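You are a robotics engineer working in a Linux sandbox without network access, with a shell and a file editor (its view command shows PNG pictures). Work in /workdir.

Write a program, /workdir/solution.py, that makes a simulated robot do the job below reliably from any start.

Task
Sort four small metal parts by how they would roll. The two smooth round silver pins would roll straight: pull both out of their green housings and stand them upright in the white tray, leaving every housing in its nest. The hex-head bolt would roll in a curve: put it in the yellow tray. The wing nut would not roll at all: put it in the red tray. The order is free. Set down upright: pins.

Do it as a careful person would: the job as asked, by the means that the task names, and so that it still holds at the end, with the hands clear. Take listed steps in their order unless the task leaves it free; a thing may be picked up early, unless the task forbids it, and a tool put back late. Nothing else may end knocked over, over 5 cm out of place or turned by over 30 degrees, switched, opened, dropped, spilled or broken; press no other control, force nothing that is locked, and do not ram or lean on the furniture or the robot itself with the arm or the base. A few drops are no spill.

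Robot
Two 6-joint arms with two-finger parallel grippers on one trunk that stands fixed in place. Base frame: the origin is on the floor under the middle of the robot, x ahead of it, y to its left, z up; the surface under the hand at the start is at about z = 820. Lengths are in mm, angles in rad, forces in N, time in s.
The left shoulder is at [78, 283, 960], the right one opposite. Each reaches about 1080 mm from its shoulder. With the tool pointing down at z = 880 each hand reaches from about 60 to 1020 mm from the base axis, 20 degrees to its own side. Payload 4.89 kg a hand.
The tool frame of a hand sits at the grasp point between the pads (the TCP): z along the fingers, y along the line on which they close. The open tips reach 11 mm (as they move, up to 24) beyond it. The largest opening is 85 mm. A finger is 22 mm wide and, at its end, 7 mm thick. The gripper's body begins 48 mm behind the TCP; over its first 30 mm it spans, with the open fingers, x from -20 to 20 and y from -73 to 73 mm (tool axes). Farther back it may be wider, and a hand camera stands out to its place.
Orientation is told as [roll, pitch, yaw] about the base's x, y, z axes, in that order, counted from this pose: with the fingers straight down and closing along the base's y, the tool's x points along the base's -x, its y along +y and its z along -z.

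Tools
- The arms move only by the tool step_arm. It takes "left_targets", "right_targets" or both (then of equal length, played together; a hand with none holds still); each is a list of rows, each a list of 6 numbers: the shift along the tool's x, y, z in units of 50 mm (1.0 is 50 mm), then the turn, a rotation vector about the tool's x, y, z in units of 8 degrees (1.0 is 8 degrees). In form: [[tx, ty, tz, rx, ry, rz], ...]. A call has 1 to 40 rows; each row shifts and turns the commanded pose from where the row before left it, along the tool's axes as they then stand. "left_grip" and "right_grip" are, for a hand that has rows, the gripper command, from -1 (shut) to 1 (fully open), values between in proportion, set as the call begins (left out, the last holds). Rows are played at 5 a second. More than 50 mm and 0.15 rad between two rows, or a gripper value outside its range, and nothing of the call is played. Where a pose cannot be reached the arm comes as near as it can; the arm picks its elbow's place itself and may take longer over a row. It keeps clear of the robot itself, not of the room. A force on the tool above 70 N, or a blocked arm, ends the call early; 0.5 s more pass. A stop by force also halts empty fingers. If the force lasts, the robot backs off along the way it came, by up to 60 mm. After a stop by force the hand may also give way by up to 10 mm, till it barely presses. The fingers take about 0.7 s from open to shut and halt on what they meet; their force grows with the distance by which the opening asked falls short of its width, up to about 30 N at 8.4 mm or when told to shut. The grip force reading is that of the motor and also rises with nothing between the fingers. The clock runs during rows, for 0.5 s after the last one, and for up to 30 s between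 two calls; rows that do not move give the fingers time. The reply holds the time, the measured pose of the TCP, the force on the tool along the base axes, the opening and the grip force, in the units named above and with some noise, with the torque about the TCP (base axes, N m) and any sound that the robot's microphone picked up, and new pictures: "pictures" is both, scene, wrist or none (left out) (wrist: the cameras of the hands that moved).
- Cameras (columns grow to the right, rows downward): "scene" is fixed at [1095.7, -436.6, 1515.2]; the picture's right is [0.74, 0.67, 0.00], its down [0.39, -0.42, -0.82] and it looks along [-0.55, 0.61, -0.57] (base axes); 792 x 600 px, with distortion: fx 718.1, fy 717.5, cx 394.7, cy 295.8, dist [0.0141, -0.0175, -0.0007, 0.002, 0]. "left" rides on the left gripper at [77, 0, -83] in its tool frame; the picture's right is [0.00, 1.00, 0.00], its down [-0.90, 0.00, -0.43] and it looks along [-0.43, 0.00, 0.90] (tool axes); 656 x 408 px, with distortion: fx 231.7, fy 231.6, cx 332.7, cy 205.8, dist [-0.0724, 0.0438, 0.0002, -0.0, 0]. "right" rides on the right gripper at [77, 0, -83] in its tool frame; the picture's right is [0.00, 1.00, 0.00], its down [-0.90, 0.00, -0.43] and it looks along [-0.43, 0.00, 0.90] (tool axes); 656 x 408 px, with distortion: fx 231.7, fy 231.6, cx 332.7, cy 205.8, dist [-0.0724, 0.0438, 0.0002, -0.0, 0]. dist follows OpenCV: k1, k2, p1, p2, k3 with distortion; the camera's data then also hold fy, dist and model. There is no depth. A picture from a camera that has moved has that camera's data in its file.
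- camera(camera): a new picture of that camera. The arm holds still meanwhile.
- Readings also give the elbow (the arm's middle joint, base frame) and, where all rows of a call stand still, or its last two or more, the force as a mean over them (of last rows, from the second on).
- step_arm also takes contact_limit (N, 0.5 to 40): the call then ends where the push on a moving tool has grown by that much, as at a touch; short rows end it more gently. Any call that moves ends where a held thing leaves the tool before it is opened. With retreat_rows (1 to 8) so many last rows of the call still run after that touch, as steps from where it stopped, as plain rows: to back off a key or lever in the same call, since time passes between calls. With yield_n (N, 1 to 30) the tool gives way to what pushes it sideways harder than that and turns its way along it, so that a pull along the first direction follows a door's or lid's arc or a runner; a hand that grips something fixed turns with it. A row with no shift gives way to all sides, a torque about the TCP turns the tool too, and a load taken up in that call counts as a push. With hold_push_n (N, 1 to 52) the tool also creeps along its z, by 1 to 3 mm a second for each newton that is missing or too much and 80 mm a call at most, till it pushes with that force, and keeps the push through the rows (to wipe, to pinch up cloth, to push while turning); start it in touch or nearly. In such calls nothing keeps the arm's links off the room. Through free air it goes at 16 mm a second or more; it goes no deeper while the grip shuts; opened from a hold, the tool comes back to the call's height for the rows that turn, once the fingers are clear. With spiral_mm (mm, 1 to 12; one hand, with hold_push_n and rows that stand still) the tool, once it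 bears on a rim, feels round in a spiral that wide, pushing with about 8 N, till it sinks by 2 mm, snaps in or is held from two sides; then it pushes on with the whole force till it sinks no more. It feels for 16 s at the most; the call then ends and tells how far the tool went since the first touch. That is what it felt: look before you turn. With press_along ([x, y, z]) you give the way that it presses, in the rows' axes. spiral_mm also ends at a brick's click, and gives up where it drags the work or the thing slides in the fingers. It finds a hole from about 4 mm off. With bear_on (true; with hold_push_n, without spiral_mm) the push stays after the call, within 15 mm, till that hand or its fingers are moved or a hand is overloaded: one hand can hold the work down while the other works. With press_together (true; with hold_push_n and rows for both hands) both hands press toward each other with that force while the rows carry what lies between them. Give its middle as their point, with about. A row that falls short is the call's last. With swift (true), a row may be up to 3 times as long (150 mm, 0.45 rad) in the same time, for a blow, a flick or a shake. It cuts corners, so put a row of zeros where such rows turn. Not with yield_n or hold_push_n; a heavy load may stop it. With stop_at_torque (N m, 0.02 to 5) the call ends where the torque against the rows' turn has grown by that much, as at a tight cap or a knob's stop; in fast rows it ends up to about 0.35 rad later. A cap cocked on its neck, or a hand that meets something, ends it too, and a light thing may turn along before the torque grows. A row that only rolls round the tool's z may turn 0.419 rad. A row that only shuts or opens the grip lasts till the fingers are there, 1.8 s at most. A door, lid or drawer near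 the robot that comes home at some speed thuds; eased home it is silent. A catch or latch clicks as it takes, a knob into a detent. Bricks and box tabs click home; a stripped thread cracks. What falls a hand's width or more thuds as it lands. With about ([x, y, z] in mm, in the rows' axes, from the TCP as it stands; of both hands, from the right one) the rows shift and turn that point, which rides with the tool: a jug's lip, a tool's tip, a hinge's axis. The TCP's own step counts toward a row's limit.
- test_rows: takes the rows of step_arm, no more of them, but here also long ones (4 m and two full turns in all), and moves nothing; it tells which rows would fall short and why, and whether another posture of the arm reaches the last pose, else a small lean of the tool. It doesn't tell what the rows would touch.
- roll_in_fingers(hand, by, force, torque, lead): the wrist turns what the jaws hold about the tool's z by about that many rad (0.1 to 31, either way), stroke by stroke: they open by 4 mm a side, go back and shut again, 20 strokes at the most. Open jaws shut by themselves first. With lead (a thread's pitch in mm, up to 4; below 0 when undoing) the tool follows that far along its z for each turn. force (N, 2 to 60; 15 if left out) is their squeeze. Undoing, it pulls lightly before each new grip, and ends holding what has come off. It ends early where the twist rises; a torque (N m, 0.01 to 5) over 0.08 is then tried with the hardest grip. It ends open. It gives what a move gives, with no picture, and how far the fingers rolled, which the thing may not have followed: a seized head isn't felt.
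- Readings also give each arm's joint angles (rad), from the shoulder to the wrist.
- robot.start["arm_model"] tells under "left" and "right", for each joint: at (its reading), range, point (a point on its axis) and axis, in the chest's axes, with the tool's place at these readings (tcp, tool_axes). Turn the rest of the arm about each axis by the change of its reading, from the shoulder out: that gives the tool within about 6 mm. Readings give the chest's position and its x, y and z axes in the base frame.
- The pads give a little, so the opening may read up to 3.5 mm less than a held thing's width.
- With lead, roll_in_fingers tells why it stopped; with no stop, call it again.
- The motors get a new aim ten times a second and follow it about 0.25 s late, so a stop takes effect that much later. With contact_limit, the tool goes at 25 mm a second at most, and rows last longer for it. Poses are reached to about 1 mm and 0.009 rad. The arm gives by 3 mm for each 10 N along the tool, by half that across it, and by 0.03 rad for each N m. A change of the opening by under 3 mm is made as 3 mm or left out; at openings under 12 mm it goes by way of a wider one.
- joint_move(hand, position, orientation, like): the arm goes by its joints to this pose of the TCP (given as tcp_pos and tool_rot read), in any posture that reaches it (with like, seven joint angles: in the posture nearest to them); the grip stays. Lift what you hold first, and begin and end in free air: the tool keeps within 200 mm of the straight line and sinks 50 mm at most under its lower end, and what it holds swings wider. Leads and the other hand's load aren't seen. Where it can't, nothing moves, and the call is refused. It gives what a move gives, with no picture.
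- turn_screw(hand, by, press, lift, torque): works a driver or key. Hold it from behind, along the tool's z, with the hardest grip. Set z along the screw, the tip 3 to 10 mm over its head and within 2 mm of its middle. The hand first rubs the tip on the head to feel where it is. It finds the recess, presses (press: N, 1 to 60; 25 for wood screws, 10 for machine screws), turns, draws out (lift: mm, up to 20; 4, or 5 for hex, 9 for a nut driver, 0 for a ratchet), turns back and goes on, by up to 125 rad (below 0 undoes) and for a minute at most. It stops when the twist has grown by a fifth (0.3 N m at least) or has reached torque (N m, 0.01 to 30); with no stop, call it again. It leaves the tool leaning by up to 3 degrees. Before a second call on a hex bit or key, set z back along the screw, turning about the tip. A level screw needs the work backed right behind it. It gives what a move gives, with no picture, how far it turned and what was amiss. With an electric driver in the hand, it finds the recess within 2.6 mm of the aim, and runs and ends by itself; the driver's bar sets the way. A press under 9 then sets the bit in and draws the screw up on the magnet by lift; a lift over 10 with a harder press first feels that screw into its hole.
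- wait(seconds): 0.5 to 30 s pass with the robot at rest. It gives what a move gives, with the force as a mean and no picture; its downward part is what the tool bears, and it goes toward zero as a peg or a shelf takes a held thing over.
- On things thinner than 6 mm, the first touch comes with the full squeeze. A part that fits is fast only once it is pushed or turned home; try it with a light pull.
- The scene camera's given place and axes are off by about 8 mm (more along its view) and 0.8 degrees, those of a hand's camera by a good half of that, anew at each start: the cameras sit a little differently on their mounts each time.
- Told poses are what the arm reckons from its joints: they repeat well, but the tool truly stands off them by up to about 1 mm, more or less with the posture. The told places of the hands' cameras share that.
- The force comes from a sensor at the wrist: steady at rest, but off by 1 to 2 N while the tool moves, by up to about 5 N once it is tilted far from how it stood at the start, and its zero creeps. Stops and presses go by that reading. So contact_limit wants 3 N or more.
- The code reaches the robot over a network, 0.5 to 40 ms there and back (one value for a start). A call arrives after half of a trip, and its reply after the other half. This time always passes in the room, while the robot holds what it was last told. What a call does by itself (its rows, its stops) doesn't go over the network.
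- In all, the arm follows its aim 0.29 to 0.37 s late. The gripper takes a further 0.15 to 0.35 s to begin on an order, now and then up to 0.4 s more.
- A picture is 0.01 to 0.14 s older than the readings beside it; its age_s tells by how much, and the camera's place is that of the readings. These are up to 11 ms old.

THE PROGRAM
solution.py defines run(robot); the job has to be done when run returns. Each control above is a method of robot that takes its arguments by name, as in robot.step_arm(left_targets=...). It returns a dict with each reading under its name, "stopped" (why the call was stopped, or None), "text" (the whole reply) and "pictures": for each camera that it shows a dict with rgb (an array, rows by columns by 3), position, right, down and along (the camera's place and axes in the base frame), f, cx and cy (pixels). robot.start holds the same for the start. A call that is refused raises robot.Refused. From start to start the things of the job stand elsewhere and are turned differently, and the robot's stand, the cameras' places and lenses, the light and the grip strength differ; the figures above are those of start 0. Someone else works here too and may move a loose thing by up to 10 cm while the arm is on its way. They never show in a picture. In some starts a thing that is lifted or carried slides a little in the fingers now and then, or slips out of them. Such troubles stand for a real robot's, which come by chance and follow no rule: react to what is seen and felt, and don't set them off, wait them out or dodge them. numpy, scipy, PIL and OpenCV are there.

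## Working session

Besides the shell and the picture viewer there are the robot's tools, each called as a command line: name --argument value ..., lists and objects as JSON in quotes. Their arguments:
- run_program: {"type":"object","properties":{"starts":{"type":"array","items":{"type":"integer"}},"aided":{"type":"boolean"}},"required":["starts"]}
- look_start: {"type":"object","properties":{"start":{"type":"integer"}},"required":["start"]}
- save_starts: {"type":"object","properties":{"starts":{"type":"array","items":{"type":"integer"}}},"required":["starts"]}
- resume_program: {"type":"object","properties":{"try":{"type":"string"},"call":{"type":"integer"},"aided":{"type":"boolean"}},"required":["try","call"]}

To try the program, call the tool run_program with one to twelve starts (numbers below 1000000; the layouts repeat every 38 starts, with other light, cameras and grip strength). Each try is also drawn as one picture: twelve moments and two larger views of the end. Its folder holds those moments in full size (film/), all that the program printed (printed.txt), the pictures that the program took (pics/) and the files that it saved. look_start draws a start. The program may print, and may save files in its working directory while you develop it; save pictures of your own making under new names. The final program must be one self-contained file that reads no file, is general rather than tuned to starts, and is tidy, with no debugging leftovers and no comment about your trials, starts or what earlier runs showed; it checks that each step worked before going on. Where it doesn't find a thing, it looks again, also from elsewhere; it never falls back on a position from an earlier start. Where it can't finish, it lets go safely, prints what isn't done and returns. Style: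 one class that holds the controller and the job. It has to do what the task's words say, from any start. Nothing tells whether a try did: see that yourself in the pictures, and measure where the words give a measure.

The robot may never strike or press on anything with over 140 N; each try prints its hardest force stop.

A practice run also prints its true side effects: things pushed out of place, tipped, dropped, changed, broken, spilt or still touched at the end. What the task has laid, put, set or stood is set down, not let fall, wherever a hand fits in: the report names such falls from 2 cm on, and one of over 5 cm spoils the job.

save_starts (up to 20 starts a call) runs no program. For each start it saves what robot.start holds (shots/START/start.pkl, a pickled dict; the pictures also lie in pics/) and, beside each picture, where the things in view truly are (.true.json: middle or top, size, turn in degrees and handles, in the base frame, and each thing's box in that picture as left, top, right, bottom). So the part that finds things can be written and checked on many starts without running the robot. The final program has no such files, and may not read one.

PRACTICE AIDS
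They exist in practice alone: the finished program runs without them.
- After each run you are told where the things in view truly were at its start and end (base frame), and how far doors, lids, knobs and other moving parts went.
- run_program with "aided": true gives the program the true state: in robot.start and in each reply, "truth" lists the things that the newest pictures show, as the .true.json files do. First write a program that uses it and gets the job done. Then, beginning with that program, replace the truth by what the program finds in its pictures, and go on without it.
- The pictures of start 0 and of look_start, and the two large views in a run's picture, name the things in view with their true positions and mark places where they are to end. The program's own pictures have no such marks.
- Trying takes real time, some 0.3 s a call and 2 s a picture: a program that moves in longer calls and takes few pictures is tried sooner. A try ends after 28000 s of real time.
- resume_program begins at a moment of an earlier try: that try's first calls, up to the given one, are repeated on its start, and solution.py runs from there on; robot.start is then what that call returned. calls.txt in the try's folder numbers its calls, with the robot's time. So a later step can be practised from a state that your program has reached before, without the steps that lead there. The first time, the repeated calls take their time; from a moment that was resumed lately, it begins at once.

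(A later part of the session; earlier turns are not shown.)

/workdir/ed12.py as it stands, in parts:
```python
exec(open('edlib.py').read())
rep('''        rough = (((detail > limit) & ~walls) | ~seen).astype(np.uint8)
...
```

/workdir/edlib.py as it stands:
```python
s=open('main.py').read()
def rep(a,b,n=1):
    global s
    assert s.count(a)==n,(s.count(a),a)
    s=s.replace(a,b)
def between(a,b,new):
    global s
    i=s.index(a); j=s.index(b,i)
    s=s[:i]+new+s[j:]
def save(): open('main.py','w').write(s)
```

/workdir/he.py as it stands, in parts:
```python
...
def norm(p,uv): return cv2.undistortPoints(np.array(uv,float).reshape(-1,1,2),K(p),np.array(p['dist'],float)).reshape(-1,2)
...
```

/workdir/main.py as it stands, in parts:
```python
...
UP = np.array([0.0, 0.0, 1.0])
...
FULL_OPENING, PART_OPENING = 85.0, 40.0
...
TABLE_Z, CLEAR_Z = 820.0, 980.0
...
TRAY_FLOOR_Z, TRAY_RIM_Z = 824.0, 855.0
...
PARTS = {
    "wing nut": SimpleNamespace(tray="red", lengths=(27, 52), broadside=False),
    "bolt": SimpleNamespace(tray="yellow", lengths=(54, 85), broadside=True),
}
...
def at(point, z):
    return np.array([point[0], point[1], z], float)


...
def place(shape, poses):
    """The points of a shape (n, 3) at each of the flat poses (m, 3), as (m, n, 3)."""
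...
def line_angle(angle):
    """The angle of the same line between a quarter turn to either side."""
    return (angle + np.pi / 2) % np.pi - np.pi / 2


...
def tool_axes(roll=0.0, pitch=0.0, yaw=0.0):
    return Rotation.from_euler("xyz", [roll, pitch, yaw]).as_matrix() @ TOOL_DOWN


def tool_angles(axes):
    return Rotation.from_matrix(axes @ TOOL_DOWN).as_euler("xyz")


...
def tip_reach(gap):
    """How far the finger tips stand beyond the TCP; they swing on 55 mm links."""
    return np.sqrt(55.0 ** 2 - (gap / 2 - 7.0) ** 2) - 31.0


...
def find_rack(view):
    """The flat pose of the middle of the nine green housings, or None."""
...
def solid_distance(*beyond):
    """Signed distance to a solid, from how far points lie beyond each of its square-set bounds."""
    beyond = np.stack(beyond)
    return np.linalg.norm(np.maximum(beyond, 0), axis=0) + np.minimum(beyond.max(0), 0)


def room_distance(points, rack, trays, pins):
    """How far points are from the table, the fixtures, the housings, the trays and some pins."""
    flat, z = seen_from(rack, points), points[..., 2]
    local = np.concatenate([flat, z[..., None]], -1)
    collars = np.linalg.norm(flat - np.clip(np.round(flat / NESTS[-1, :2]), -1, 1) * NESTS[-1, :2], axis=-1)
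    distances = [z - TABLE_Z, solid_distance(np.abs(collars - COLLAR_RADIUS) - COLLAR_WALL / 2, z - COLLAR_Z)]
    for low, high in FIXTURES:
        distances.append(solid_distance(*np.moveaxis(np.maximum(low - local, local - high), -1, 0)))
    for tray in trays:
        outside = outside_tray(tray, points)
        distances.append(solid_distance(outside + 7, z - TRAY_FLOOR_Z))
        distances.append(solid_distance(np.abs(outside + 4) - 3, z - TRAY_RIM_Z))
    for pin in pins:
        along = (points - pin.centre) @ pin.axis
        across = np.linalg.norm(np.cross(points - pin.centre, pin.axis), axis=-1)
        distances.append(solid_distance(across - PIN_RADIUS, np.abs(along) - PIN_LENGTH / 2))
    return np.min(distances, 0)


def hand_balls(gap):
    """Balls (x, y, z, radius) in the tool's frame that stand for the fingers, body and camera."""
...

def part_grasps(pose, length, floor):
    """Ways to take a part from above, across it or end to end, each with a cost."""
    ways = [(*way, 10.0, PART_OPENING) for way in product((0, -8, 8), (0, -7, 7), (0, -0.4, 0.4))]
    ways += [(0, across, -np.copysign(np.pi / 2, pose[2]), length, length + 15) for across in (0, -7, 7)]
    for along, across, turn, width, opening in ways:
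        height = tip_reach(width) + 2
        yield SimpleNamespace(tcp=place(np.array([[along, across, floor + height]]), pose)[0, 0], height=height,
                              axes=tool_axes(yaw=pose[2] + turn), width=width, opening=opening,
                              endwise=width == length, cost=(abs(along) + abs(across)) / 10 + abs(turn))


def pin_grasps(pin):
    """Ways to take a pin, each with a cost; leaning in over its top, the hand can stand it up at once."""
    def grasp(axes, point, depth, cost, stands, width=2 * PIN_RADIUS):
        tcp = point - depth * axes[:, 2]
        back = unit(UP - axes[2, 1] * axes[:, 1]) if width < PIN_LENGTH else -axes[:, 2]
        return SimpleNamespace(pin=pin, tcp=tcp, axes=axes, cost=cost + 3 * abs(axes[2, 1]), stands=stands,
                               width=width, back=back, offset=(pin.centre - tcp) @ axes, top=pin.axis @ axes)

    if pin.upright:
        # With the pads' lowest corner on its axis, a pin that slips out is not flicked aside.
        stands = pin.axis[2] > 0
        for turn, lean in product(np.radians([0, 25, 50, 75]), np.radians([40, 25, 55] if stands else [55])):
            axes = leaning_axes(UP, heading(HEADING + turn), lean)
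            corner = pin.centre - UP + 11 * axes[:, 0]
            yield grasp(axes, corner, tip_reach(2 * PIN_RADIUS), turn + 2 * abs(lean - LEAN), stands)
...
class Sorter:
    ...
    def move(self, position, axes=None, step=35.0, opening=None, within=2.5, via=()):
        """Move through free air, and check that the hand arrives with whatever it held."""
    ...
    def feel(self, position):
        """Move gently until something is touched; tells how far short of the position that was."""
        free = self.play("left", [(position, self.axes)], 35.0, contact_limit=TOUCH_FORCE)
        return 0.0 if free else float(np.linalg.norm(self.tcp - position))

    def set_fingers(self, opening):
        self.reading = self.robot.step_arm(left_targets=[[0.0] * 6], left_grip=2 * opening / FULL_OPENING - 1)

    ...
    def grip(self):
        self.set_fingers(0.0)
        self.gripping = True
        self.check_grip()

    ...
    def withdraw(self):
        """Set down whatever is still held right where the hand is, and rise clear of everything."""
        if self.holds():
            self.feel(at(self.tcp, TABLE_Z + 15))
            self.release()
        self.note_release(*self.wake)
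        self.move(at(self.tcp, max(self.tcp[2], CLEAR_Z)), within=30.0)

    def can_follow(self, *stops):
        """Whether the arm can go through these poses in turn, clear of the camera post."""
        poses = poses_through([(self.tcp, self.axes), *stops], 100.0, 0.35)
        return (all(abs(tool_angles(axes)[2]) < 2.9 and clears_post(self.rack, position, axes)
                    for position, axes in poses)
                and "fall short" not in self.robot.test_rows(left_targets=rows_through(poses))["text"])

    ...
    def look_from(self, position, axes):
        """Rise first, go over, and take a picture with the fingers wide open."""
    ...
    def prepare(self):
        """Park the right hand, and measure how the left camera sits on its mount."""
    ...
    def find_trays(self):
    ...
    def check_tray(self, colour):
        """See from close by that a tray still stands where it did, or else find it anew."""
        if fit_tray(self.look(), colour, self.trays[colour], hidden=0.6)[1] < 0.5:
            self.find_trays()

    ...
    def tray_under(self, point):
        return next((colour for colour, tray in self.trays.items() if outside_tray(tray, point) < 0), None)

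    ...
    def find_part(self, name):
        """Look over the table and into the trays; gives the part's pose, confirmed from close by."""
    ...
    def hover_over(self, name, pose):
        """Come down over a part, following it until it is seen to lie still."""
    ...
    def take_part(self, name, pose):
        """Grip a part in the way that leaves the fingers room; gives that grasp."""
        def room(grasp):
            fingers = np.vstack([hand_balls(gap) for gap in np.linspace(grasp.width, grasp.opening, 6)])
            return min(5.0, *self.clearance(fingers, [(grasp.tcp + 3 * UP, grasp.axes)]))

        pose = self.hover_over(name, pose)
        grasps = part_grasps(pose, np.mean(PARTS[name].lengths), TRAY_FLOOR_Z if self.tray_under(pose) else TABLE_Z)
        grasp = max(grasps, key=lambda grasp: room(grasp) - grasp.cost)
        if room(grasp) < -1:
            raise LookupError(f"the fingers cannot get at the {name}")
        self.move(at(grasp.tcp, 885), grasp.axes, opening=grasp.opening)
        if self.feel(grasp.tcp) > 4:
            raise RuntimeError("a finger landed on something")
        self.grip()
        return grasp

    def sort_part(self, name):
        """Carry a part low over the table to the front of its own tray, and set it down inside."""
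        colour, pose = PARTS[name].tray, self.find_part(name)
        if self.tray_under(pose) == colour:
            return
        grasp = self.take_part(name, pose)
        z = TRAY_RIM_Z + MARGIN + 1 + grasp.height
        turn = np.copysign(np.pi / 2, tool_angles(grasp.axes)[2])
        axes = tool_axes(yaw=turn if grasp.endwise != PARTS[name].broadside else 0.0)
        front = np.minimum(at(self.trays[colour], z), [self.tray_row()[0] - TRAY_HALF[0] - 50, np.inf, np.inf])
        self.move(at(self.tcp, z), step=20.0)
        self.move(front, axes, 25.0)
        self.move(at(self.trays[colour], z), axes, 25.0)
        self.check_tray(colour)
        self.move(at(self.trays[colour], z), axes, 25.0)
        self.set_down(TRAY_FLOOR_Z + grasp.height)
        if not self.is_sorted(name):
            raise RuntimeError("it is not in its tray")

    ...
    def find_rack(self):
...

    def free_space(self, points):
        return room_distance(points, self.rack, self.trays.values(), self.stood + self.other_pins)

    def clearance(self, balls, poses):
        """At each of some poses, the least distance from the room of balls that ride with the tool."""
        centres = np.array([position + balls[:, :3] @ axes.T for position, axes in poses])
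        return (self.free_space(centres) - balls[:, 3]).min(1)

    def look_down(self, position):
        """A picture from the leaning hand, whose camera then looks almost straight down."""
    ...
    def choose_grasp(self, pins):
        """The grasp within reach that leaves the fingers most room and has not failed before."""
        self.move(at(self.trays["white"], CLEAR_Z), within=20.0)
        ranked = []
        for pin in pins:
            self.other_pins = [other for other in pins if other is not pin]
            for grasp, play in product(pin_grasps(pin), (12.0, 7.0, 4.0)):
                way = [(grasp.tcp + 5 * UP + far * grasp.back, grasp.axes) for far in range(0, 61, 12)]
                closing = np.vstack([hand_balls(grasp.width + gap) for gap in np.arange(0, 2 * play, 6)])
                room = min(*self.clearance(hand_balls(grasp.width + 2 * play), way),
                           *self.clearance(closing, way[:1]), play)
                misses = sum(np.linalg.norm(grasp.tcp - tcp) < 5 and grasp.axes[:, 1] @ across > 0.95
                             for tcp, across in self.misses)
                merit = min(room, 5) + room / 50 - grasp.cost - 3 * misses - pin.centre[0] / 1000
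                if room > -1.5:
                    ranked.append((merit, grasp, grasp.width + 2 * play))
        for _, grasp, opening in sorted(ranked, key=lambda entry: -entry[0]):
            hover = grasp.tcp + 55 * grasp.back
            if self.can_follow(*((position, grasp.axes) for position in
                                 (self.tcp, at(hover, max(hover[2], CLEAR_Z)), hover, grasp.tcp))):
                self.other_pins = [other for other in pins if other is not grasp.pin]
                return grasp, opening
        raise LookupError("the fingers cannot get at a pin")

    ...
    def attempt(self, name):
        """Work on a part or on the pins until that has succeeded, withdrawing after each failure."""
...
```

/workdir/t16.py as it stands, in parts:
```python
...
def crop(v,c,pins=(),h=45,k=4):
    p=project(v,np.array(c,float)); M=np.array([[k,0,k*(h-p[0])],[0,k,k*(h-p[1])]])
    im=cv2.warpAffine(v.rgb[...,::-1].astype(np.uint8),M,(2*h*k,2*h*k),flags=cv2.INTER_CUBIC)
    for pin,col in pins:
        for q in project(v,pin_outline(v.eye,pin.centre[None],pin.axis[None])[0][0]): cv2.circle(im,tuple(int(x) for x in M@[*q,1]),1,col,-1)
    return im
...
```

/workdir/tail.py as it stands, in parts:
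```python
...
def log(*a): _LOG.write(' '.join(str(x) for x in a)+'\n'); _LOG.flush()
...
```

```bash
cd /workdir && cat > ed13.py <<'E'
exec(open('edlib.py').read())
between('def part_grasps(','def pin_grasps(','''def part_grasps(pose, length, floor):
    """Ways to take a part from above, across it or end to end, each with a cost.

    A grasp's balls fill the way of the closing fingers and the part once gripped, which may graze a wall.
    """
    def grasp(along, across, turn, opening, cost, endwise):
        height = tip_reach(length if endwise else 10.0) + 2
        tcp = place(np.array([[along, across, floor + height]]), pose)[0, 0]
        axes = tool_axes(yaw=pose[2] + turn - endwise * np.copysign(np.pi / 2, pose[2]))
        balls = [hand_balls(gap) for gap in np.linspace(0, opening, int(opening / 5))]
        if not endwise:
            balls.append([(along + x, 0, 0, -6) for x in np.linspace(-length / 2, length / 2, 15)])
        return SimpleNamespace(tcp=tcp, axes=axes, height=height, opening=opening, endwise=endwise, shift=along,
                               balls=np.vstack(balls), cost=cost + (abs(along) + abs(across)) / 10 + 2 * abs(turn))

    for across in (0, -4, 4, -8, 8):
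        for along, turn, opening in product(np.linspace(-1, 1, 7) * length / 3, (0, -0.4, 0.4), (PART_OPENING, 27.0)):
            if abs(across) + 11 * abs(turn) + 9 < opening / 2:
                yield grasp(along, across, turn, opening, (PART_OPENING - opening) / 20, False)
        for turn in np.linspace(-0.5, 0.5, 7):
            overhang = max(abs(across) + abs(turn) * length / 2 - 11, 0)
            yield grasp(0.0, across, turn, length + 15, 1.6 + overhang / 3, True)


''')
rep("solid_distance(np.abs(outside + 4) - 3, z - TRAY_RIM_Z)","solid_distance(np.abs(outside + 3) - 4, z - TRAY_RIM_Z)")
between('''        def room(grasp):
            fingers''','''    def sort_part(''','''        def room(grasp):
            return min(5.0, *self.clearance(grasp.balls, [(grasp.tcp + 3 * UP, grasp.axes)]))

        pose = self.hover_over(name, pose)
        grasps = part_grasps(pose, np.mean(PARTS[name].lengths), TRAY_FLOOR_Z if self.tray_under(pose) else TABLE_Z)
        grasp = max((grasp for grasp in grasps if room(grasp) > -1.5), default=None,
                    key=lambda grasp: room(grasp) - grasp.cost - self.distrust(grasp))
        if grasp is None:
            raise LookupError(f"the fingers cannot get at the {name}")
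        self.move(at(grasp.tcp, 885), grasp.axes, opening=grasp.opening)
        self.misses.append((grasp.tcp, grasp.axes[:, 1]))
        if self.feel(grasp.tcp) > 4:
            raise RuntimeError("a finger landed on something")
        self.grip()
        self.misses.pop()
        return grasp

''')
rep('''        self.move(at(self.trays[colour], z), axes, 25.0)
        self.check_tray(colour)
        self.move(at(self.trays[colour], z), axes, 25.0)
''','''        self.move(at(self.trays[colour], z) - grasp.shift * axes[:, 0], axes, 25.0)
        self.check_tray(colour)
        self.move(at(self.trays[colour], z) - grasp.shift * axes[:, 0], axes, 25.0)
''')
rep('''                misses = sum(np.linalg.norm(grasp.tcp - tcp) < 5 and grasp.axes[:, 1] @ across > 0.95
                             for tcp, across in self.misses)
                merit = min(room, 5) + room / 50 - grasp.cost - 3 * misses - pin.centre[0] / 1000
''','''                merit = min(room, 5) + room / 50 - grasp.cost - self.distrust(grasp) - pin.centre[0] / 1000
''')
clear='''    def free_space(self, points):
        return room_distance(points, self.rack, self.trays.values(), self.stood + self.other_pins)

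    def clearance(self, balls, poses):
        """At each of some poses, the least distance from the room of balls that ride with the tool."""
        centres = np.array([position + balls[:, :3] @ axes.T for position, axes in poses])
        return (self.free_space(centres) - balls[:, 3]).min(1)

'''
rep(clear,'')
rep('''    def can_follow(self, *stops):''',clear+'''    def distrust(self, grasp):
        """A cost for a grasp that is much like those that have failed."""
        return 3 * sum(np.linalg.norm(grasp.tcp - tcp) < 5 and grasp.axes[:, 1] @ across > 0.95
                       for tcp, across in self.misses)

    def can_follow(self, *stops):''')
save()
E
python3 ed13.py && python3 - <<'E'
s=open('/workdir/t46.py').read()
s=s.replace('''        fingers = np.vstack([hand_balls(gap) for gap in np.linspace(grasp.width, grasp.opening, 6)])
        return min(5.0, *s.clearance(fingers,''','''        return min(5.0, *s.clearance(grasp.balls,''').replace("row.append('%5.1f%s%2.0f/%.1f'%(r,'E' if g.endwise else ' ',g.opening,g.cost))","row.append('%4.1f%s%2.0f,%3.0f,%3.0f/%.1f'%(r,'E' if g.endwise else ' ',g.opening,g.shift,np.degrees(line_angle(tool_angles(g.axes)[2]-np.radians(90+th)+g.endwise*np.pi/2)),g.cost))").replace('range(0,91,10)','(0,10,20,30,40,50,70)').replace('(0,4,8,12,18,24,30)','(0,4,8,12,18)').replace('(8,12,18,24,30)','(6,12,18)')
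open('/workdir/t46.py','w').write(s)
E
time python3 t46.py main
```

```text
bolt outside rows: angle to wall; cols: gap of nearest end to rim
  0 -3.0 40,  0,  0/0.4 -3.0 40,  0,  0/0.8 -3.4 40,  0,  0/0.4 -3.4 40,  0,  0/0.0 -2.5 27,  0,  0/1.1
 10 -4.0 40,  0,  0/0.0 -3.9 40,  0,  0/0.0 -3.9 40,  0,  0/0.0 -4.0 40,  0,  0/0.0  2.3 27,-23,  0/3.4
 20 -3.8 40,  0,  0/0.0 -3.8 40,  0,  0/0.0  0.4 27,-23,  0/3.4  4.4 27,-23,  0/3.4  5.0 27, -8,  0/1.8
 30  0.8 27,-23,  0/3.4  4.8 27,-23,  0/3.4  5.0 27,-15,  0/2.6  5.0 27, -8,  0/1.8  5.0 40,  0,  0/0.8
 40  5.0 40,-23,  0/3.1  5.0 27,-15,  0/2.2  5.0 40, -8,  0/1.6  5.0 40,  0, 23/0.8  5.0 40,  0,  0/0.4
 50  5.0 27, -8,  0/1.8  5.0 40, -8,  0/1.2  4.9 27,  0,  0/0.7  4.7 40,  0,  0/0.0  5.0 40,  0,  0/0.0
 70  4.7 40,  0,  0/0.8  5.0 40,  0,  0/0.0  5.0 40,  0,  0/0.0  5.0 40,  0,  0/0.0  5.0 40,  0,  0/0.0
bolt inside rows: angle to wall; cols: gap of nearest end to rim
  0 -3.9 40,  0,  0/0.0 -2.9 27,  0,  0/0.7  0.1 27,  0,  0/1.1
 10 -3.9 40,  0,  0/0.0 -0.3 27,  8,  0/1.8  0.9 40,  0,  0/0.8
 20  0.9 40, 23,  0/3.1  5.0 27, 23,  0/3.4  5.0 27,  8,  0/1.8
 30  5.0 40, 23,  0/3.1  5.0 27,  8,  0/1.8  5.0 40,  0,  0/0.8
 40  5.0 27,  8,  0/1.8  5.0 40,  0, 23/0.8  5.0 40,  0,  0/0.0
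 50  5.0 40,  8,  0/0.8  5.0 40,  0,  0/0.0  5.0 40,  0,  0/0.0
 70  5.0 40,  0,  0/0.0  5.0 40,  0,  0/0.0  5.0 40,  0,  0/0.0
wing nut outside rows: angle to wall; cols: gap of nearest end to rim
  0  0.0E54,  0,  0/2.0  0.0E54,  0,  0/1.6  3.0E54,  0,  0/2.4  3.5E54,  0,  0/2.4  3.5E54,  0,  0/1.6
 10 -0.5E54,  0,-10/1.9  1.5E54,  0,-10/2.8  3.5E54,  0,-10/2.8  3.5E54,  0,-10/2.3  3.5E54,  0,-10/1.9
 20 -0.5E54,  0,-19/2.7  3.5E54,  0,-19/4.3  3.5E54,  0,-19/2.7  3.5E54,  0,-19/2.3  3.5E54,  0,-10/1.9
 30 -4.0 40,  0,  0/0.0  2.1E54,  0,-29/4.0  2.6E54,  0,-29/2.6  3.5E54,  0,-29/2.6  5.0 27,-13,  0/2.4
 40 -3.9 40,  0,  0/0.0 -0.2 40,-13, 23/2.5  3.8 40,-13, 23/2.5  5.0 40, -9, 23/2.1  5.0 40,  0, 23/1.2
 50  2.0 40,-13, 23/2.5  4.1 40, -9, 23/2.1  5.0 40, -9, 23/1.7  5.0 40,  0, 23/1.2  5.0 40,  0, 23/0.8
 70  5.0 40,-13,  0/2.1  5.0 40,  0, 23/0.8  4.6 40, -4,  0/0.4  5.0 40,  0,  0/0.4  5.0 40,  0,  0/0.0
wing nut inside rows: angle to wall; cols: gap of nearest end to rim
  0  2.0E54,  0,  0/2.4  3.5E54,  0,  0/2.0  3.5E54,  0,  0/1.6
 10  3.5E54,  0,-10/2.8  3.5E54,  0,-10/2.3  3.5E54,  0,-10/1.9
 20  3.1E54,  0,-19/2.7  3.5E54,  0,-19/2.3  3.5E54,  0,-10/1.9
 30  3.5E54,  0,-29/4.0  3.5E54,  0,-29/2.6  5.0 27,  9,  0/1.9
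 40  3.2 40, 13, 23/2.5  5.0 40,  9, 23/2.1  5.0 40,  0, 23/1.2
 50  5.0 40,  9, 23/2.1  5.0 40,  0, 23/1.2  4.9 27,  0,  0/0.7
 70  5.0 40,  0, 23/0.8  5.0 40,  0,  0/0.0  5.0 40,  0,  0/0.0
real	0m19.905s
user	0m20.062s
sys	0m0.044s
```

```bash
cd /workdir && cat > ed14.py <<'E'
exec(open('edlib.py').read())
between('''        height = tip_reach(length if endwise''','''        return SimpleNamespace(tcp=tcp, axes=axes, height=height''','''        width, spread = length if endwise else 10.0, np.linspace(-0.5, 0.5, 15)
        height = tip_reach(width) + 2
        tcp = place(np.array([[along, across, floor + height]]), pose)[0, 0]
        axes = tool_axes(yaw=pose[2] + turn - endwise * np.copysign(np.pi / 2, pose[2]))
        balls = [*map(hand_balls, np.linspace(width, opening, 6)), [(0, y, 0, 0) for y in opening * spread]]
        if not endwise:
            balls.append([(along + x, 0, 0, -6) for x in length * spread])
''')
save()
E
python3 ed14.py; time python3 t46.py main
```

```text
bolt outside rows: angle to wall; cols: gap of nearest end to rim
  0  1.0E84,  0,  0/2.4  0.0E84,  0,  0/1.6  3.0E84,  0,  0/2.4  5.0E84,  0,  0/2.4  5.0E84,  0,  0/1.6
 10  0.1E84,  0,-10/2.3  3.9E84,  0,-10/3.7  4.0E84,  0,-10/2.3  5.0E84,  0,-10/2.3  5.0E84,  0,-10/1.9
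 20  4.4E84,  0,-19/5.9  4.7E84,  0,-19/4.2  4.9E84,  0,-19/2.5  5.0E84,  0,-19/2.5  5.0 27, -8,  0/1.8
 30  4.9E84,  0,-29/6.5  4.8 27,-23,  0/3.4  5.0 27,-15,  0/2.6  5.0 27, -8,  0/1.8  5.0 40,  0,  0/0.8
 40  5.0 40,-23,  0/3.1  5.0 27,-15,  0/2.2  4.6 40,  0, 23/1.2  5.0 40,  0, 23/0.8  5.0 40,  0,  0/0.4
 50  5.0 27, -8,  0/1.8  5.0 40, -8,  0/1.2  4.9 27,  0,  0/0.7  4.7 40,  0,  0/0.0  5.0 40,  0,  0/0.0
 70  4.7 40,  0,  0/0.8  5.0 40,  0,  0/0.0  5.0 40,  0,  0/0.0  5.0 40,  0,  0/0.0  5.0 40,  0,  0/0.0
bolt inside rows: angle to wall; cols: gap of nearest end to rim
  0  2.0E84,  0,  0/2.4  4.0E84,  0,  0/2.0  4.4E84,  0,  0/1.6
 10  3.0E84,  0,-10/2.3  4.3E84,  0,-10/1.9  4.3E84,  0,-10/1.9
 20  4.0E84,  0,-19/2.5  4.2E84,  0,-19/2.5  5.0 27,  8,  0/1.8
 30  5.0 40, 23,  0/3.1  5.0 27,  8,  0/1.8  5.0 40,  0,  0/0.8
 40  5.0 27,  8,  0/1.8  5.0 40,  0, 23/0.8  5.0 40,  0,  0/0.0
 50  5.0 40,  8,  0/0.8  5.0 40,  0,  0/0.0  5.0 40,  0,  0/0.0
 70  5.0 40,  0,  0/0.0  5.0 40,  0,  0/0.0  5.0 40,  0,  0/0.0
wing nut outside rows: angle to wall; cols: gap of nearest end to rim
  0  1.0E54,  0,  0/2.4  0.0E54,  0,  0/1.6  3.0E54,  0,  0/2.4  5.0E54,  0,  0/2.4  5.0E54,  0,  0/1.6
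 10  0.8E54,  0,-10/1.9  1.5E54,  0,-10/2.8  5.0E54,  0,-10/2.8  5.0E54,  0,-10/2.3  5.0E54,  0,-10/1.9
 20  0.5E54,  0,-19/2.7  3.7E54,  0,-19/4.3  4.0E54,  0,-19/2.7  5.0E54,  0,-19/2.7  5.0E54,  0,-19/2.3
 30 -1.0E54,  0,-19/2.3  5.0E54,  0,-29/5.7  5.0E54,  0,-29/4.0  5.0E54,  0,-29/2.6  5.0E54,  0,-19/2.3
 40 -3.8 40,  0,  0/0.0 -0.2 40,-13, 23/2.5  3.8 40,-13, 23/2.5  5.0 40, -9, 23/2.1  5.0 40,  0, 23/1.2
 50  2.0 40,-13, 23/2.5  4.1 40, -9, 23/2.1  5.0 40, -9, 23/1.7  5.0 40,  0, 23/1.2  5.0 40,  0, 23/0.8
 70  5.0 40,-13,  0/2.1  5.0 40,  0, 23/0.8  4.6 40, -4,  0/0.4  5.0 40,  0,  0/0.4  5.0 40,  0,  0/0.0
wing nut inside rows: angle to wall; cols: gap of nearest end to rim
  0  2.0E54,  0,  0/2.4  5.0E54,  0,  0/2.4  5.0E54,  0,  0/1.6
 10  4.6E54,  0,-10/2.8  5.0E54,  0,-10/2.3  5.0E54,  0,-10/1.9
 20  5.0E54,  0,-19/4.3  5.0E54,  0,-19/2.3  5.0E54,  0,-10/1.9
 30  5.0E54,  0,-29/4.0  5.0E54,  0,-29/2.6  5.0 27,  9,  0/1.9
 40  3.2 40, 13, 23/2.5  5.0 40,  9, 23/2.1  5.0 40,  0, 23/1.2
 50  5.0 40,  9, 23/2.1  5.0 40,  0, 23/1.2  4.9 27,  0,  0/0.7
 70  5.0 40,  0, 23/0.8  5.0 40,  0,  0/0.0  5.0 40,  0,  0/0.0
real	0m19.336s
user	0m19.462s
sys	0m0.052s
```

```bash
cd /workdir && python3 - <<'E'
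exec(open('edlib.py').read())
rep("for turn in np.linspace(-0.5, 0.5, 7):","for turn in np.linspace(-0.68, 0.68, 9):")
save()
E
cat > job_wall.py <<'E'
def JOB(d):
    rng=np.random.default_rng(int(d.tcp[0]*10)+SEED); d.prepare(); d.find_trays(); d.find_rack()
    tp=d.take_part; last=[]
    def take(name,pose):
        last.append('?')
        g=tp(name,pose); last[-1]='%s%.0f,%.0f/%.1f g%.0f'%('E' if g.endwise else 'A',g.opening,g.shift,g.cost,d.gap); return g
    d.take_part=take
    def show():
        d.look_from(at(T,1000)-[40,0,0],tool_axes()); return [((np.array(t['centre'])-at(T,820)).round().astype(int).tolist(),round(np.degrees(line_angle(np.radians(t['yaw']-90))))) for t in d.truth if t['name']==name]
    for name in ['wing nut']*N[0]+['bolt']*N[1]:
        try:
            d.withdraw(); d.find_trays(); T=d.trays[PARTS[name].tray]; r=show()
            if not r: pose=d.find_part(name)
            else: pose=np.array([*(T[:2]+r[0][0][:2]),line_angle(np.radians(r[0][1]+90))])
            g=d.take_part(name,pose); z=862+g.height; d.move(at(d.tcp,z),step=20.)
            th=rng.uniform(.1,.8)*rng.choice([-1,1]); L=np.mean(PARTS[name].lengths)
            A=tool_axes(yaw=line_angle(np.pi/2+th+g.endwise*np.pi/2))
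            p=at(T,z)+[-95-rng.uniform(3,12)-L/2*abs(np.sin(th)),rng.uniform(-40,40),0]
            d.move(p-[40,0,0],A); d.move(p-g.shift*A[:,0],A); d.feel(at(d.tcp,845)); d.gripping=False
            d.set_fingers(d.gap+7); d.withdraw(); r0=show()
        except (RuntimeError,LookupError) as e:
            log('X reset',name,e); continue
        t0=d.reading['time_s']; del last[:]; d.misses=[]
        d.attempt(name); d.withdraw(); r=show()
        log('X DROP',name[:4],r0,last,'END %.0fs'%(d.reading['time_s']-t0),r,'OK' if r and abs(r[0][0][0])<90 and abs(r[0][0][1])<55 else 'FAIL','tray',((d.trays[PARTS[name].tray]-T)*[1,1,57]).round())
E
(cat main.py tail.py job_wall.py; echo "SEED=1; N=(6,8)") > solution.py
```

```text
(no output)
```

run_program --starts '[4029,4032,4036]' --aided true

```text
start 4029: the program ran to its end; ended at 940 s after 576 calls; force stops 0; side effects: none; picture: runs/038_start4029/film.png
truly, at the start (base frame, mm): short aluminium pin middle [871.0, 29.0, 911.0], turned -90.0 degrees; pass tray top [590.0, -95.0, 822.0], turned -90.0 degrees; short aluminium pin middle [972.0, 29.0, 911.0], turned -90.0 degrees; bolt middle [314.0, 159.0, 829.0], turned -103.0 degrees; hold tray middle [590.0, 45.0, 837.0], turned -90.0 degrees; wing nut middle [338.0, -193.0, 830.0], turned -11.0 degrees; reject tray middle [590.0, -235.0, 837.0], turned -90.0 degrees; recipe dial middle [555.0, 217.0, 880.0], turned to -45.0 degrees (shut -45.0, open 45.0); beacon switch middle [555.0, 272.0, 880.0], turned to 90.0 degrees (shut 0.0, open 90.0); inspect button middle [555.0, 162.0, 880.0], slid to -0.0 (shut 0.0, open 4.0); camera switch middle [555.0, 325.0, 880.0], turned to 90.0 degrees (shut 0.0, open 90.0); pin block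 middle [585.0, -375.0, 832.0], turned 0.0 degrees; pass tray middle [590.0, -95.0, 837.0], turned -90.0 degrees; bearing housing middle [772.0, -236.0, 898.0], turned -91.0 degrees; bearing housing middle [772.0, -318.0, 898.0], turned -90.0 degrees; laptop power plug middle [540.0, -497.0, 865.0], turned 90.0 degrees
truly, at the end (base frame, mm): short aluminium pin middle [871.0, 29.0, 911.0], turned -90.0 degrees; pass tray top [590.0, -95.0, 822.0], turned -90.0 degrees; short aluminium pin middle [972.0, 29.0, 911.0], turned -90.0 degrees; bolt middle [506.0, 18.0, 828.0], turned 79.0 degrees; hold tray middle [610.0, 45.0, 837.0], turned -91.0 degrees; wing nut middle [594.0, -243.0, 834.0], turned -51.0 degrees; reject tray middle [600.0, -236.0, 837.0], turned -91.0 degrees; bearing housing middle [772.0, 29.0, 897.0], turned -91.0 degrees; pass tray middle [590.0, -95.0, 837.0], turned -90.0 degrees; inspect button middle [555.0, 162.0, 880.0], slid to -0.0 (shut 0.0, open 4.0); bearing housing middle [772.0, -52.0, 897.0], turned -90.0 degrees; recipe dial middle [555.0, 217.0, 880.0], turned to -45.0 degrees (shut -45.0, open 45.0); bearing housing middle [772.0, -131.0, 897.0], turned -90.0 degrees; bearing housing middle [871.0, 29.0, 897.0], turned -90.0 degrees; bearing housing middle [871.0, -51.0, 897.0], turned -90.0 degrees; beacon switch middle [555.0, 272.0, 880.0], turned to 90.0 degrees (shut 0.0, open 90.0)
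truly, parts that move: recipe dial turns from -45 (shut) to 45 (open) degrees: -45 at the start, -45 to -45 on the way, -45 at the end; beacon switch turns from 0 (shut) to 90 (open) degrees: 90 at the start, 90 to 90 on the way, 90 at the end; inspect button slides from 0 (shut) to 4 (open) mm: -0 at the start, -0 to -0 on the way, -0 at the end; camera switch turns from 0 (shut) to 90 (open) degrees: 90 at the start, 90 to 90 on the way, 90 at the end
the fingers cannot get at the bolt

start 4032: the program ran to its end; ended at 930 s after 553 calls; force stops 0; side effects: none; picture: runs/038_start4032/film.png
truly, at the start (base frame, mm): short aluminium pin middle [871.0, 129.0, 911.0], turned -90.0 degrees; pass tray top [590.0, 5.0, 822.0], turned -90.0 degrees; short aluminium pin middle [972.0, 129.0, 911.0], turned -90.0 degrees; bolt middle [422.0, 217.0, 829.0], turned 77.0 degrees; hold tray middle [590.0, 145.0, 837.0], turned -90.0 degrees; wing nut middle [406.0, -18.0, 830.0], turned 120.0 degrees; reject tray middle [590.0, -135.0, 837.0], turned -90.0 degrees; inspect button middle [555.0, 262.0, 880.0], slid to -0.0 (shut 0.0, open 4.0); recipe dial middle [555.0, 317.0, 880.0], turned to -45.0 degrees (shut -45.0, open 45.0); bearing housing middle [772.0, -136.0, 898.0], turned -91.0 degrees; beacon switch middle [555.0, 372.0, 880.0], turned to 90.0 degrees (shut 0.0, open 90.0); bearing housing middle [772.0, -218.0, 898.0], turned -90.0 degrees; pin block middle [585.0, -275.0, 832.0], turned 0.0 degrees; pass tray middle [590.0, 5.0, 837.0], turned -90.0 degrees; bearing housing middle [772.0, -31.0, 897.0], turned -90.0 degrees; camera switch middle [555.0, 425.0, 880.0], turned to 90.0 degrees (shut 0.0, open 90.0)
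truly, at the end (base frame, mm): short aluminium pin middle [871.0, 129.0, 911.0], turned -90.0 degrees; pass tray top [590.0, 5.0, 822.0], turned -90.0 degrees; short aluminium pin middle [972.0, 129.0, 911.0], turned -90.0 degrees; bolt middle [522.0, 103.0, 825.0], turned -65.0 degrees; hold tray middle [623.0, 152.0, 837.0], turned -91.0 degrees; wing nut middle [504.0, -116.0, 831.0], turned 61.0 degrees; reject tray middle [608.0, -141.0, 837.0], turned -88.0 degrees; inspect button middle [555.0, 262.0, 880.0], slid to -0.0 (shut 0.0, open 4.0); recipe dial middle [555.0, 317.0, 880.0], turned to -45.0 degrees (shut -45.0, open 45.0); pass tray middle [590.0, 5.0, 837.0], turned -90.0 degrees; bearing housing middle [772.0, 129.0, 897.0], turned -91.0 degrees; bearing housing middle [772.0, 49.0, 897.0], turned -90.0 degrees; beacon switch middle [555.0, 372.0, 880.0], turned to 90.0 degrees (shut 0.0, open 90.0); bearing housing middle [772.0, -31.0, 897.0], turned -90.0 degrees; camera switch middle [555.0, 425.0, 880.0], turned to 90.0 degrees (shut 0.0, open 90.0); bearing housing middle [871.0, 129.0, 897.0], turned -90.0 degrees
truly, parts that move: inspect button slides from 0 (shut) to 4 (open) mm: -0 at the start, -0 to -0 on the way, -0 at the end; recipe dial turns from -45 (shut) to 45 (open) degrees: -45 at the start, -45 to -45 on the way, -45 at the end; beacon switch turns from 0 (shut) to 90 (open) degrees: 90 at the start, 90 to 90 on the way, 90 at the end; camera switch turns from 0 (shut) to 90 (open) degrees: 90 at the start, 90 to 90 on the way, 90 at the end
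the wing nut was not found
bolt: the fingers are empty
bolt: the fingers are empty
the bolt was not found

start 4036: the program ran to its end; ended at 699 s after 433 calls; force stops 0; side effects: wing nut was let fall 3 cm into its place; picture: runs/038_start4036/film.png
truly, at the start (base frame, mm): short aluminium pin middle [871.0, 129.0, 911.0], turned -90.0 degrees; pass tray top [590.0, 5.0, 822.0], turned -90.0 degrees; short aluminium pin middle [972.0, 129.0, 911.0], turned -90.0 degrees; bolt middle [405.0, 173.0, 829.0], turned 9.0 degrees; hold tray middle [590.0, 145.0, 837.0], turned -90.0 degrees; wing nut middle [404.0, -52.0, 830.0], turned 130.0 degrees; reject tray middle [617.0, -136.0, 837.0], turned -89.0 degrees; inspect button middle [555.0, 262.0, 880.0], slid to -0.0 (shut 0.0, open 4.0); recipe dial middle [555.0, 317.0, 880.0], turned to -45.0 degrees (shut -45.0, open 45.0); beacon switch middle [555.0, 372.0, 880.0], turned to 90.0 degrees (shut 0.0, open 90.0); camera switch middle [555.0, 425.0, 880.0], turned to 90.0 degrees (shut 0.0, open 90.0); bearing housing middle [772.0, -136.0, 898.0], turned -91.0 degrees; pin block middle [585.0, -275.0, 832.0], turned 0.0 degrees; pass tray middle [590.0, 5.0, 837.0], turned -90.0 degrees; bearing housing middle [772.0, -218.0, 898.0], turned -90.0 degrees; bearing housing middle [772.0, 129.0, 897.0], turned -91.0 degrees
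truly, at the end (base frame, mm): short aluminium pin middle [871.0, 129.0, 911.0], turned -90.0 degrees; pass tray top [590.0, 4.0, 822.0], turned -89.0 degrees; short aluminium pin middle [972.0, 129.0, 911.0], turned -90.0 degrees; bolt middle [601.0, 145.0, 831.0], turned -94.0 degrees; hold tray middle [603.0, 144.0, 837.0], turned -89.0 degrees; wing nut middle [505.0, -110.0, 830.0], turned 120.0 degrees; reject tray middle [621.0, -134.0, 837.0], turned -89.0 degrees; inspect button middle [555.0, 262.0, 880.0], slid to -0.0 (shut 0.0, open 4.0); recipe dial middle [555.0, 317.0, 880.0], turned to -45.0 degrees (shut -45.0, open 45.0); pass tray middle [590.0, 4.0, 837.0], turned -89.0 degrees; bearing housing middle [772.0, 129.0, 897.0], turned -91.0 degrees; bearing housing middle [772.0, 49.0, 897.0], turned -90.0 degrees; beacon switch middle [555.0, 372.0, 880.0], turned to 90.0 degrees (shut 0.0, open 90.0); bearing housing middle [772.0, -31.0, 897.0], turned -90.0 degrees; camera switch middle [555.0, 425.0, 880.0], turned to 90.0 degrees (shut 0.0, open 90.0); bearing housing middle [871.0, 129.0, 897.0], turned -90.0 degrees
truly, parts that move: inspect button slides from 0 (shut) to 4 (open) mm: -0 at the start, -0 to -0 on the way, -0 at the end; recipe dial turns from -45 (shut) to 45 (open) degrees: -45 at the start, -45 to -45 on the way, -45 at the end; beacon switch turns from 0 (shut) to 90 (open) degrees: 90 at the start, 90 to 90 on the way, 90 at the end; camera switch turns from 0 (shut) to 90 (open) degrees: 90 at the start, 90 to 90 on the way, 90 at the end
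the wing nut was not found
bolt: a finger landed on something
the bolt was not found
```

```bash
cd /workdir && cp main_v5.py solution.py; grep -h '^X' runs/038_*/log.txt | cut -c3- | sed 's/DROP //; s/[][()]//g; s/  */ /g'
```

```text
wing -120, -25, 10, 40 'A40,-9/2.1 g12' END 31s -2, 0, 14, -90 OK tray 0. 0. 0.
wing -122, 3, 10, -46 'A40,-4/1.6 g14' END 32s -2, 0, 14, -68 OK tray 0. 0. 0.
wing -123, -21, 10, -40 'A27,-9/1.9 g12' END 32s -5, 1, 14, -90 OK tray 0. 0. 0.
wing -122, -12, 10, -43 'A40,-9/1.7 g14' END 31s -4, 0, 14, -71 OK tray 0. 0. 0.
wing -112, 17, 10, 14 'E54,0/2.9 g37' END 39s 0, 8, 14, -80 OK tray 0. 0. 0.
wing -107, 3, 10, -20 'E54,0/4.3 g16' END 44s -1, -6, 14, 39 OK tray 0. 0. 0.
bolt -111, -6, 9, -2 'E84,0/2.0 g58' END 32s 4, 1, 13, -2 OK tray 0. 0. 0.
bolt -128, 1, 9, 44 'A27,-8/1.4 g10' END 45s 0, 6, 13, -1 OK tray 0. 0. 0.
bolt -116, 0, 9, 22 'E84,0/2.6 g57' END 31s 0, -1, 13, 26 OK tray 0. 0. 0.
bolt -95, 37, 8, 8 'E84,0/2.4 g58' END 33s 16, 0, 10, 7 OK tray 0. 0. 0.
bolt -122, 4, 6, 38 'A40,-15/2.3 g20' END 32s 4, 2, 10, 11 OK tray 0. 0. 0.
bolt -124, 3, 6, -21 'E84,0/2.3 g58' END 32s 2, 0, 10, -8 OK tray 0. 0. 0.
bolt -100, -26, 8, -11 '?' END 16s -100, -26, 8, -11 FAIL tray 0. 0. 0.
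reset bolt it is no longer where it was
reset wing nut the fingers are empty
wing -114, -40, 10, -22 'E54,0/2.7 g14' END 36s 0, -6, 14, -1 OK tray 0. 0. 0.
reset wing nut the fingers are empty
wing -106, 19, 10, 12 'E54,0/2.9 g15' END 37s 9, 4, 9, -16 OK tray 0. 0. 0.
wing -100, 21, 11, -29 END 40s -100, 21, 11, -29 FAIL tray 0. 0. 0.
reset wing nut it is no longer where it was
bolt -119, 38, 9, 25 'E84,0/2.6 g57' END 31s -1, -1, 13, 21 OK tray 0. 0. 0.
bolt -124, -36, 9, -38 'A27,-8/1.8 g10' END 39s 0, -2, 13, -1 OK tray 0. 0. 0.
bolt -112, 34, 9, 6 'E84,0/2.3 g58' END 33s 2, 0, 13, 9 OK tray 0. 0. 0.
bolt -108, 7, 7, 12 'E84,0/3.7 g58' END 32s 10, 0, 11, 9 OK tray 0. 0. 0.
bolt -132, 13, 7, 37 'A27,0/0.7 g10' END 32s 2, 5, 11, -4 OK tray 0. 0. 0.
bolt -102, -13, 7, -12 'E84,0/2.4 g58' END 32s 10, 0, 11, -9 OK tray 0. 0. 0.
bolt -118, 19, 7, 23 'E84,0/4.3 g58', 'E84,0/3.7 g58' END 63s 12, 0, 12, 15 OK tray 4. -0. -0.
bolt -112, -30, 8, 14 'E84,0/6.0 g20' END 62s -87, -40, 5, 25 OK tray 14. 8. -0.
wing -110, 26, 10, 30 END 39s -110, 26, 10, 30 FAIL tray 0. 0. 0.
reset wing nut it is no longer where it was
reset wing nut it is no longer where it was
reset wing nut it is no longer where it was
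reset wing nut it is no longer where it was
reset wing nut it is no longer where it was
bolt -130, -22, 9, 43 'A27,0/1.1 g10' END 32s -1, 5, 13, -1 OK tray 0. 0. 0.
bolt -119, -8, 9, -26 'E84,0/4.3 g58' END 31s 1, 0, 13, -23 OK tray 0. 0. 0.
bolt -107, -14, 9, -11 'E84,0/3.7 g58' END 31s 6, -1, 13, -16 OK tray 0. 0. 0.
bolt -106, -51, 7, 26 '?' END 78s -106, -51, 7, 26 FAIL tray 6. 1. 0.
reset bolt a finger landed on something
reset bolt a finger landed on something
bolt -128, 16, 7, -41 'A40,0/0.8 g10' END 32s 2, -1, 11, -4 OK tray 0. 0. 0.
bolt -132, -36, 7, 39 'A40,0/0.8 g10' END 31s -2, 3, 11, -4 OK tray 0. 0. 0.
```

```bash
cd /workdir && grep -l "^X slip" runs/*/log.txt; grep -h -A3 "^X slip" runs/*/log.txt | grep "^X" | cut -c1-200 | head -30; cat job_drop.py | head -30
```

```text
runs/012_start41/log.txt
runs/012_start42/log.txt
runs/012_start56/log.txt
runs/014_start41/log.txt
runs/014_start42/log.txt
runs/014_start56/log.txt
runs/015_start41/log.txt
runs/015_start42/log.txt
runs/015_start46/log.txt
runs/016_start41/log.txt
runs/016_start42/log.txt
runs/016_start46/log.txt
runs/016_start56/log.txt
X slip the fingers are empty from [-48.  81. 914.] to [-50. -80. 943.] step 20.0 stop [-49.3   4.4 942.4] t 2.6
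X slip the fingers are empty from [-50.  79. 914.] to [-50. -80. 943.] step 10.0 stop [-50.  -57.9 942.6] t 4.4
X slip the fingers are empty from [101.  80. 911.] to [ 50. -80. 943.] step 20.0 stop [ 50.  -80.5 943.6] t 5.9
X slip the fingers are empty from [  0.  80. 911.] to [-50. -80. 943.] step 20.0 stop [-49.1 -39.6 946.5] t 5.0
X slip the fingers are empty from [ 51.  81. 914.] to [ 50. -80. 943.] step 10.0 stop [ 50.8 -54.4 942.8] t 4.6
X slip the fingers are empty from [ 49.  79. 914.] to [ 50. -80. 943.] step 10.0 stop [ 49.3 -79.9 943.2] t 5.3
X slip the fingers are empty from [ 49. -81. 914.] to [ 50.  80. 943.] step 20.0 stop [ 49.6   4.8 943.6] t 2.6
X slip the fingers are empty from [-49. -80. 914.] to [-50.  80. 943.] step 10.0 stop [-50.2  67.3 941.7] t 4.8
X slip the fingers are empty from [-54.  35. 914.] to [-54.  35. 943.] step 10.0 stop [-54.3  36.  943.2] t 1.5
X slip the fingers are empty from [-51.  80. 914.] to [-51.  80. 943.] step 10.0 stop [-50.8  80.1 943.6] t 2.8
X slip 7 lean 40 depth 15.6 t 1.3 z 948 fwd -0 side 0 tilt 0 housed False
X state [([-50.0, 80.0, 914.0], 0), ([101.0, 80.0, 911.0], 0)]
X slip 19 lean 25 depth 6.0 t 1.4 z 949 fwd 4 side 1 tilt 0 housed False
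X state [([-47.0, 83.0, 914.0], 0), ([101.0, 80.0, 911.0], 0)]
X slip 23 lean 25 depth 15.0 t 1.3 z 949 fwd -2 side -0 tilt 0 housed False
X state [([-51.0, 82.0, 914.0], 0), ([101.0, 80.0, 911.0], 0)]
X slip 63 lean 40 depth 9.0 t 1.3 z 949 fwd 5 side -5 tilt 0 housed False
X state [([-43.0, 79.0, 914.0], 0), ([101.0, 80.0, 911.0], 0)]
X slip 67 lean 40 depth 20.0 t 1.7 z 948 fwd 4 side 19 tilt 90 housed False
X state [([-54.0, 98.0, 903.0], 90), ([101.0, 80.0, 911.0], 0)]
X slip 1 lean 25 depth 6.0 t 1.7 z 947 fwd 2 side 0 tilt 0 housed False
X state [([-48.0, 81.0, 914.0], 0), ([101.0, 80.0, 911.0], 0)]
X slip 3 lean 25 depth 15.0 t 1.7 z 949 fwd 99 side 90 tilt 90 housed False
X state [([2.0, 204.0, 893.0], 90), ([101.0, 80.0, 911.0], 0)]
X slip 20 lean 40 depth 9.0 t 1.5 z 947 fwd 4 side -0 tilt 0 housed False
X state [([2.0, 204.0, 893.0], 90), ([54.0, 81.0, 914.0], 0)]
X slip 24 lean 40 depth 20.0 t 1.3 z 948 fwd 1 side -1 tilt 0 housed False
X state [([2.0, 204.0, 893.0], 90), ([52.0, 81.0, 914.0], 0)]
X slip 33 lean 40 depth 15.6 t 1.3 z 948 fwd -1 side 0 tilt 0 housed False
X state [([2.0, 204.0, 893.0], 90), ([49.0, 80.0, 914.0], 0)]
FR=(0.0,0.75)
def JOB(d):
    rng=np.random.default_rng(int(d.tcp[0]*10)); put=d.put_pin; left=[2]
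    def put_pin(g):
        if left[0] and g.pin.upright and abs(g.pin.centre[2]-911)<1:
            left[0]-=1
            a=d.tcp; b=at(d.trays['white'],a[2])+[21,-4,0]; f=rng.uniform(*FR)
            d.move(a+(b-a)*f,step=25.); d.gripping=False
            d.play('left',d.tcp+unit(b-a)*70,tool_axes(rng.normal(0,.05),*tool_angles(d.axes)[1:]),25.,left_grip=-0.25)
            log('DROP',round(f,2)); raise RuntimeError('forced')
        return put(g)
    d.put_pin=put_pin
    d.prepare(); d.find_trays(); d.attempt('pins'); d.withdraw(); log('END',[p.centre for p in d.stood])
```

```bash
cd /workdir && python3 -c "
from PIL import Image
d='runs/034_start4038/pics/'
fs=[('303',(282,150,382,250)),('305',(282,150,382,250)),('294',(232,120,432,320)),('245',(232,120,432,320)),('114',(252,130,412,290)),('142',(252,150,412,310))]
m=Image.new('RGB',(1200,800))
for i,(f,b) in enumerate(fs):
    im=Image.open(d+f+'_left.png').crop(b).resize((400,400),Image.LANCZOS)
    m.paste(im,((i%3)*400,(i//3)*400))
m.save('m.png')
"
```

```text
(no output)
```

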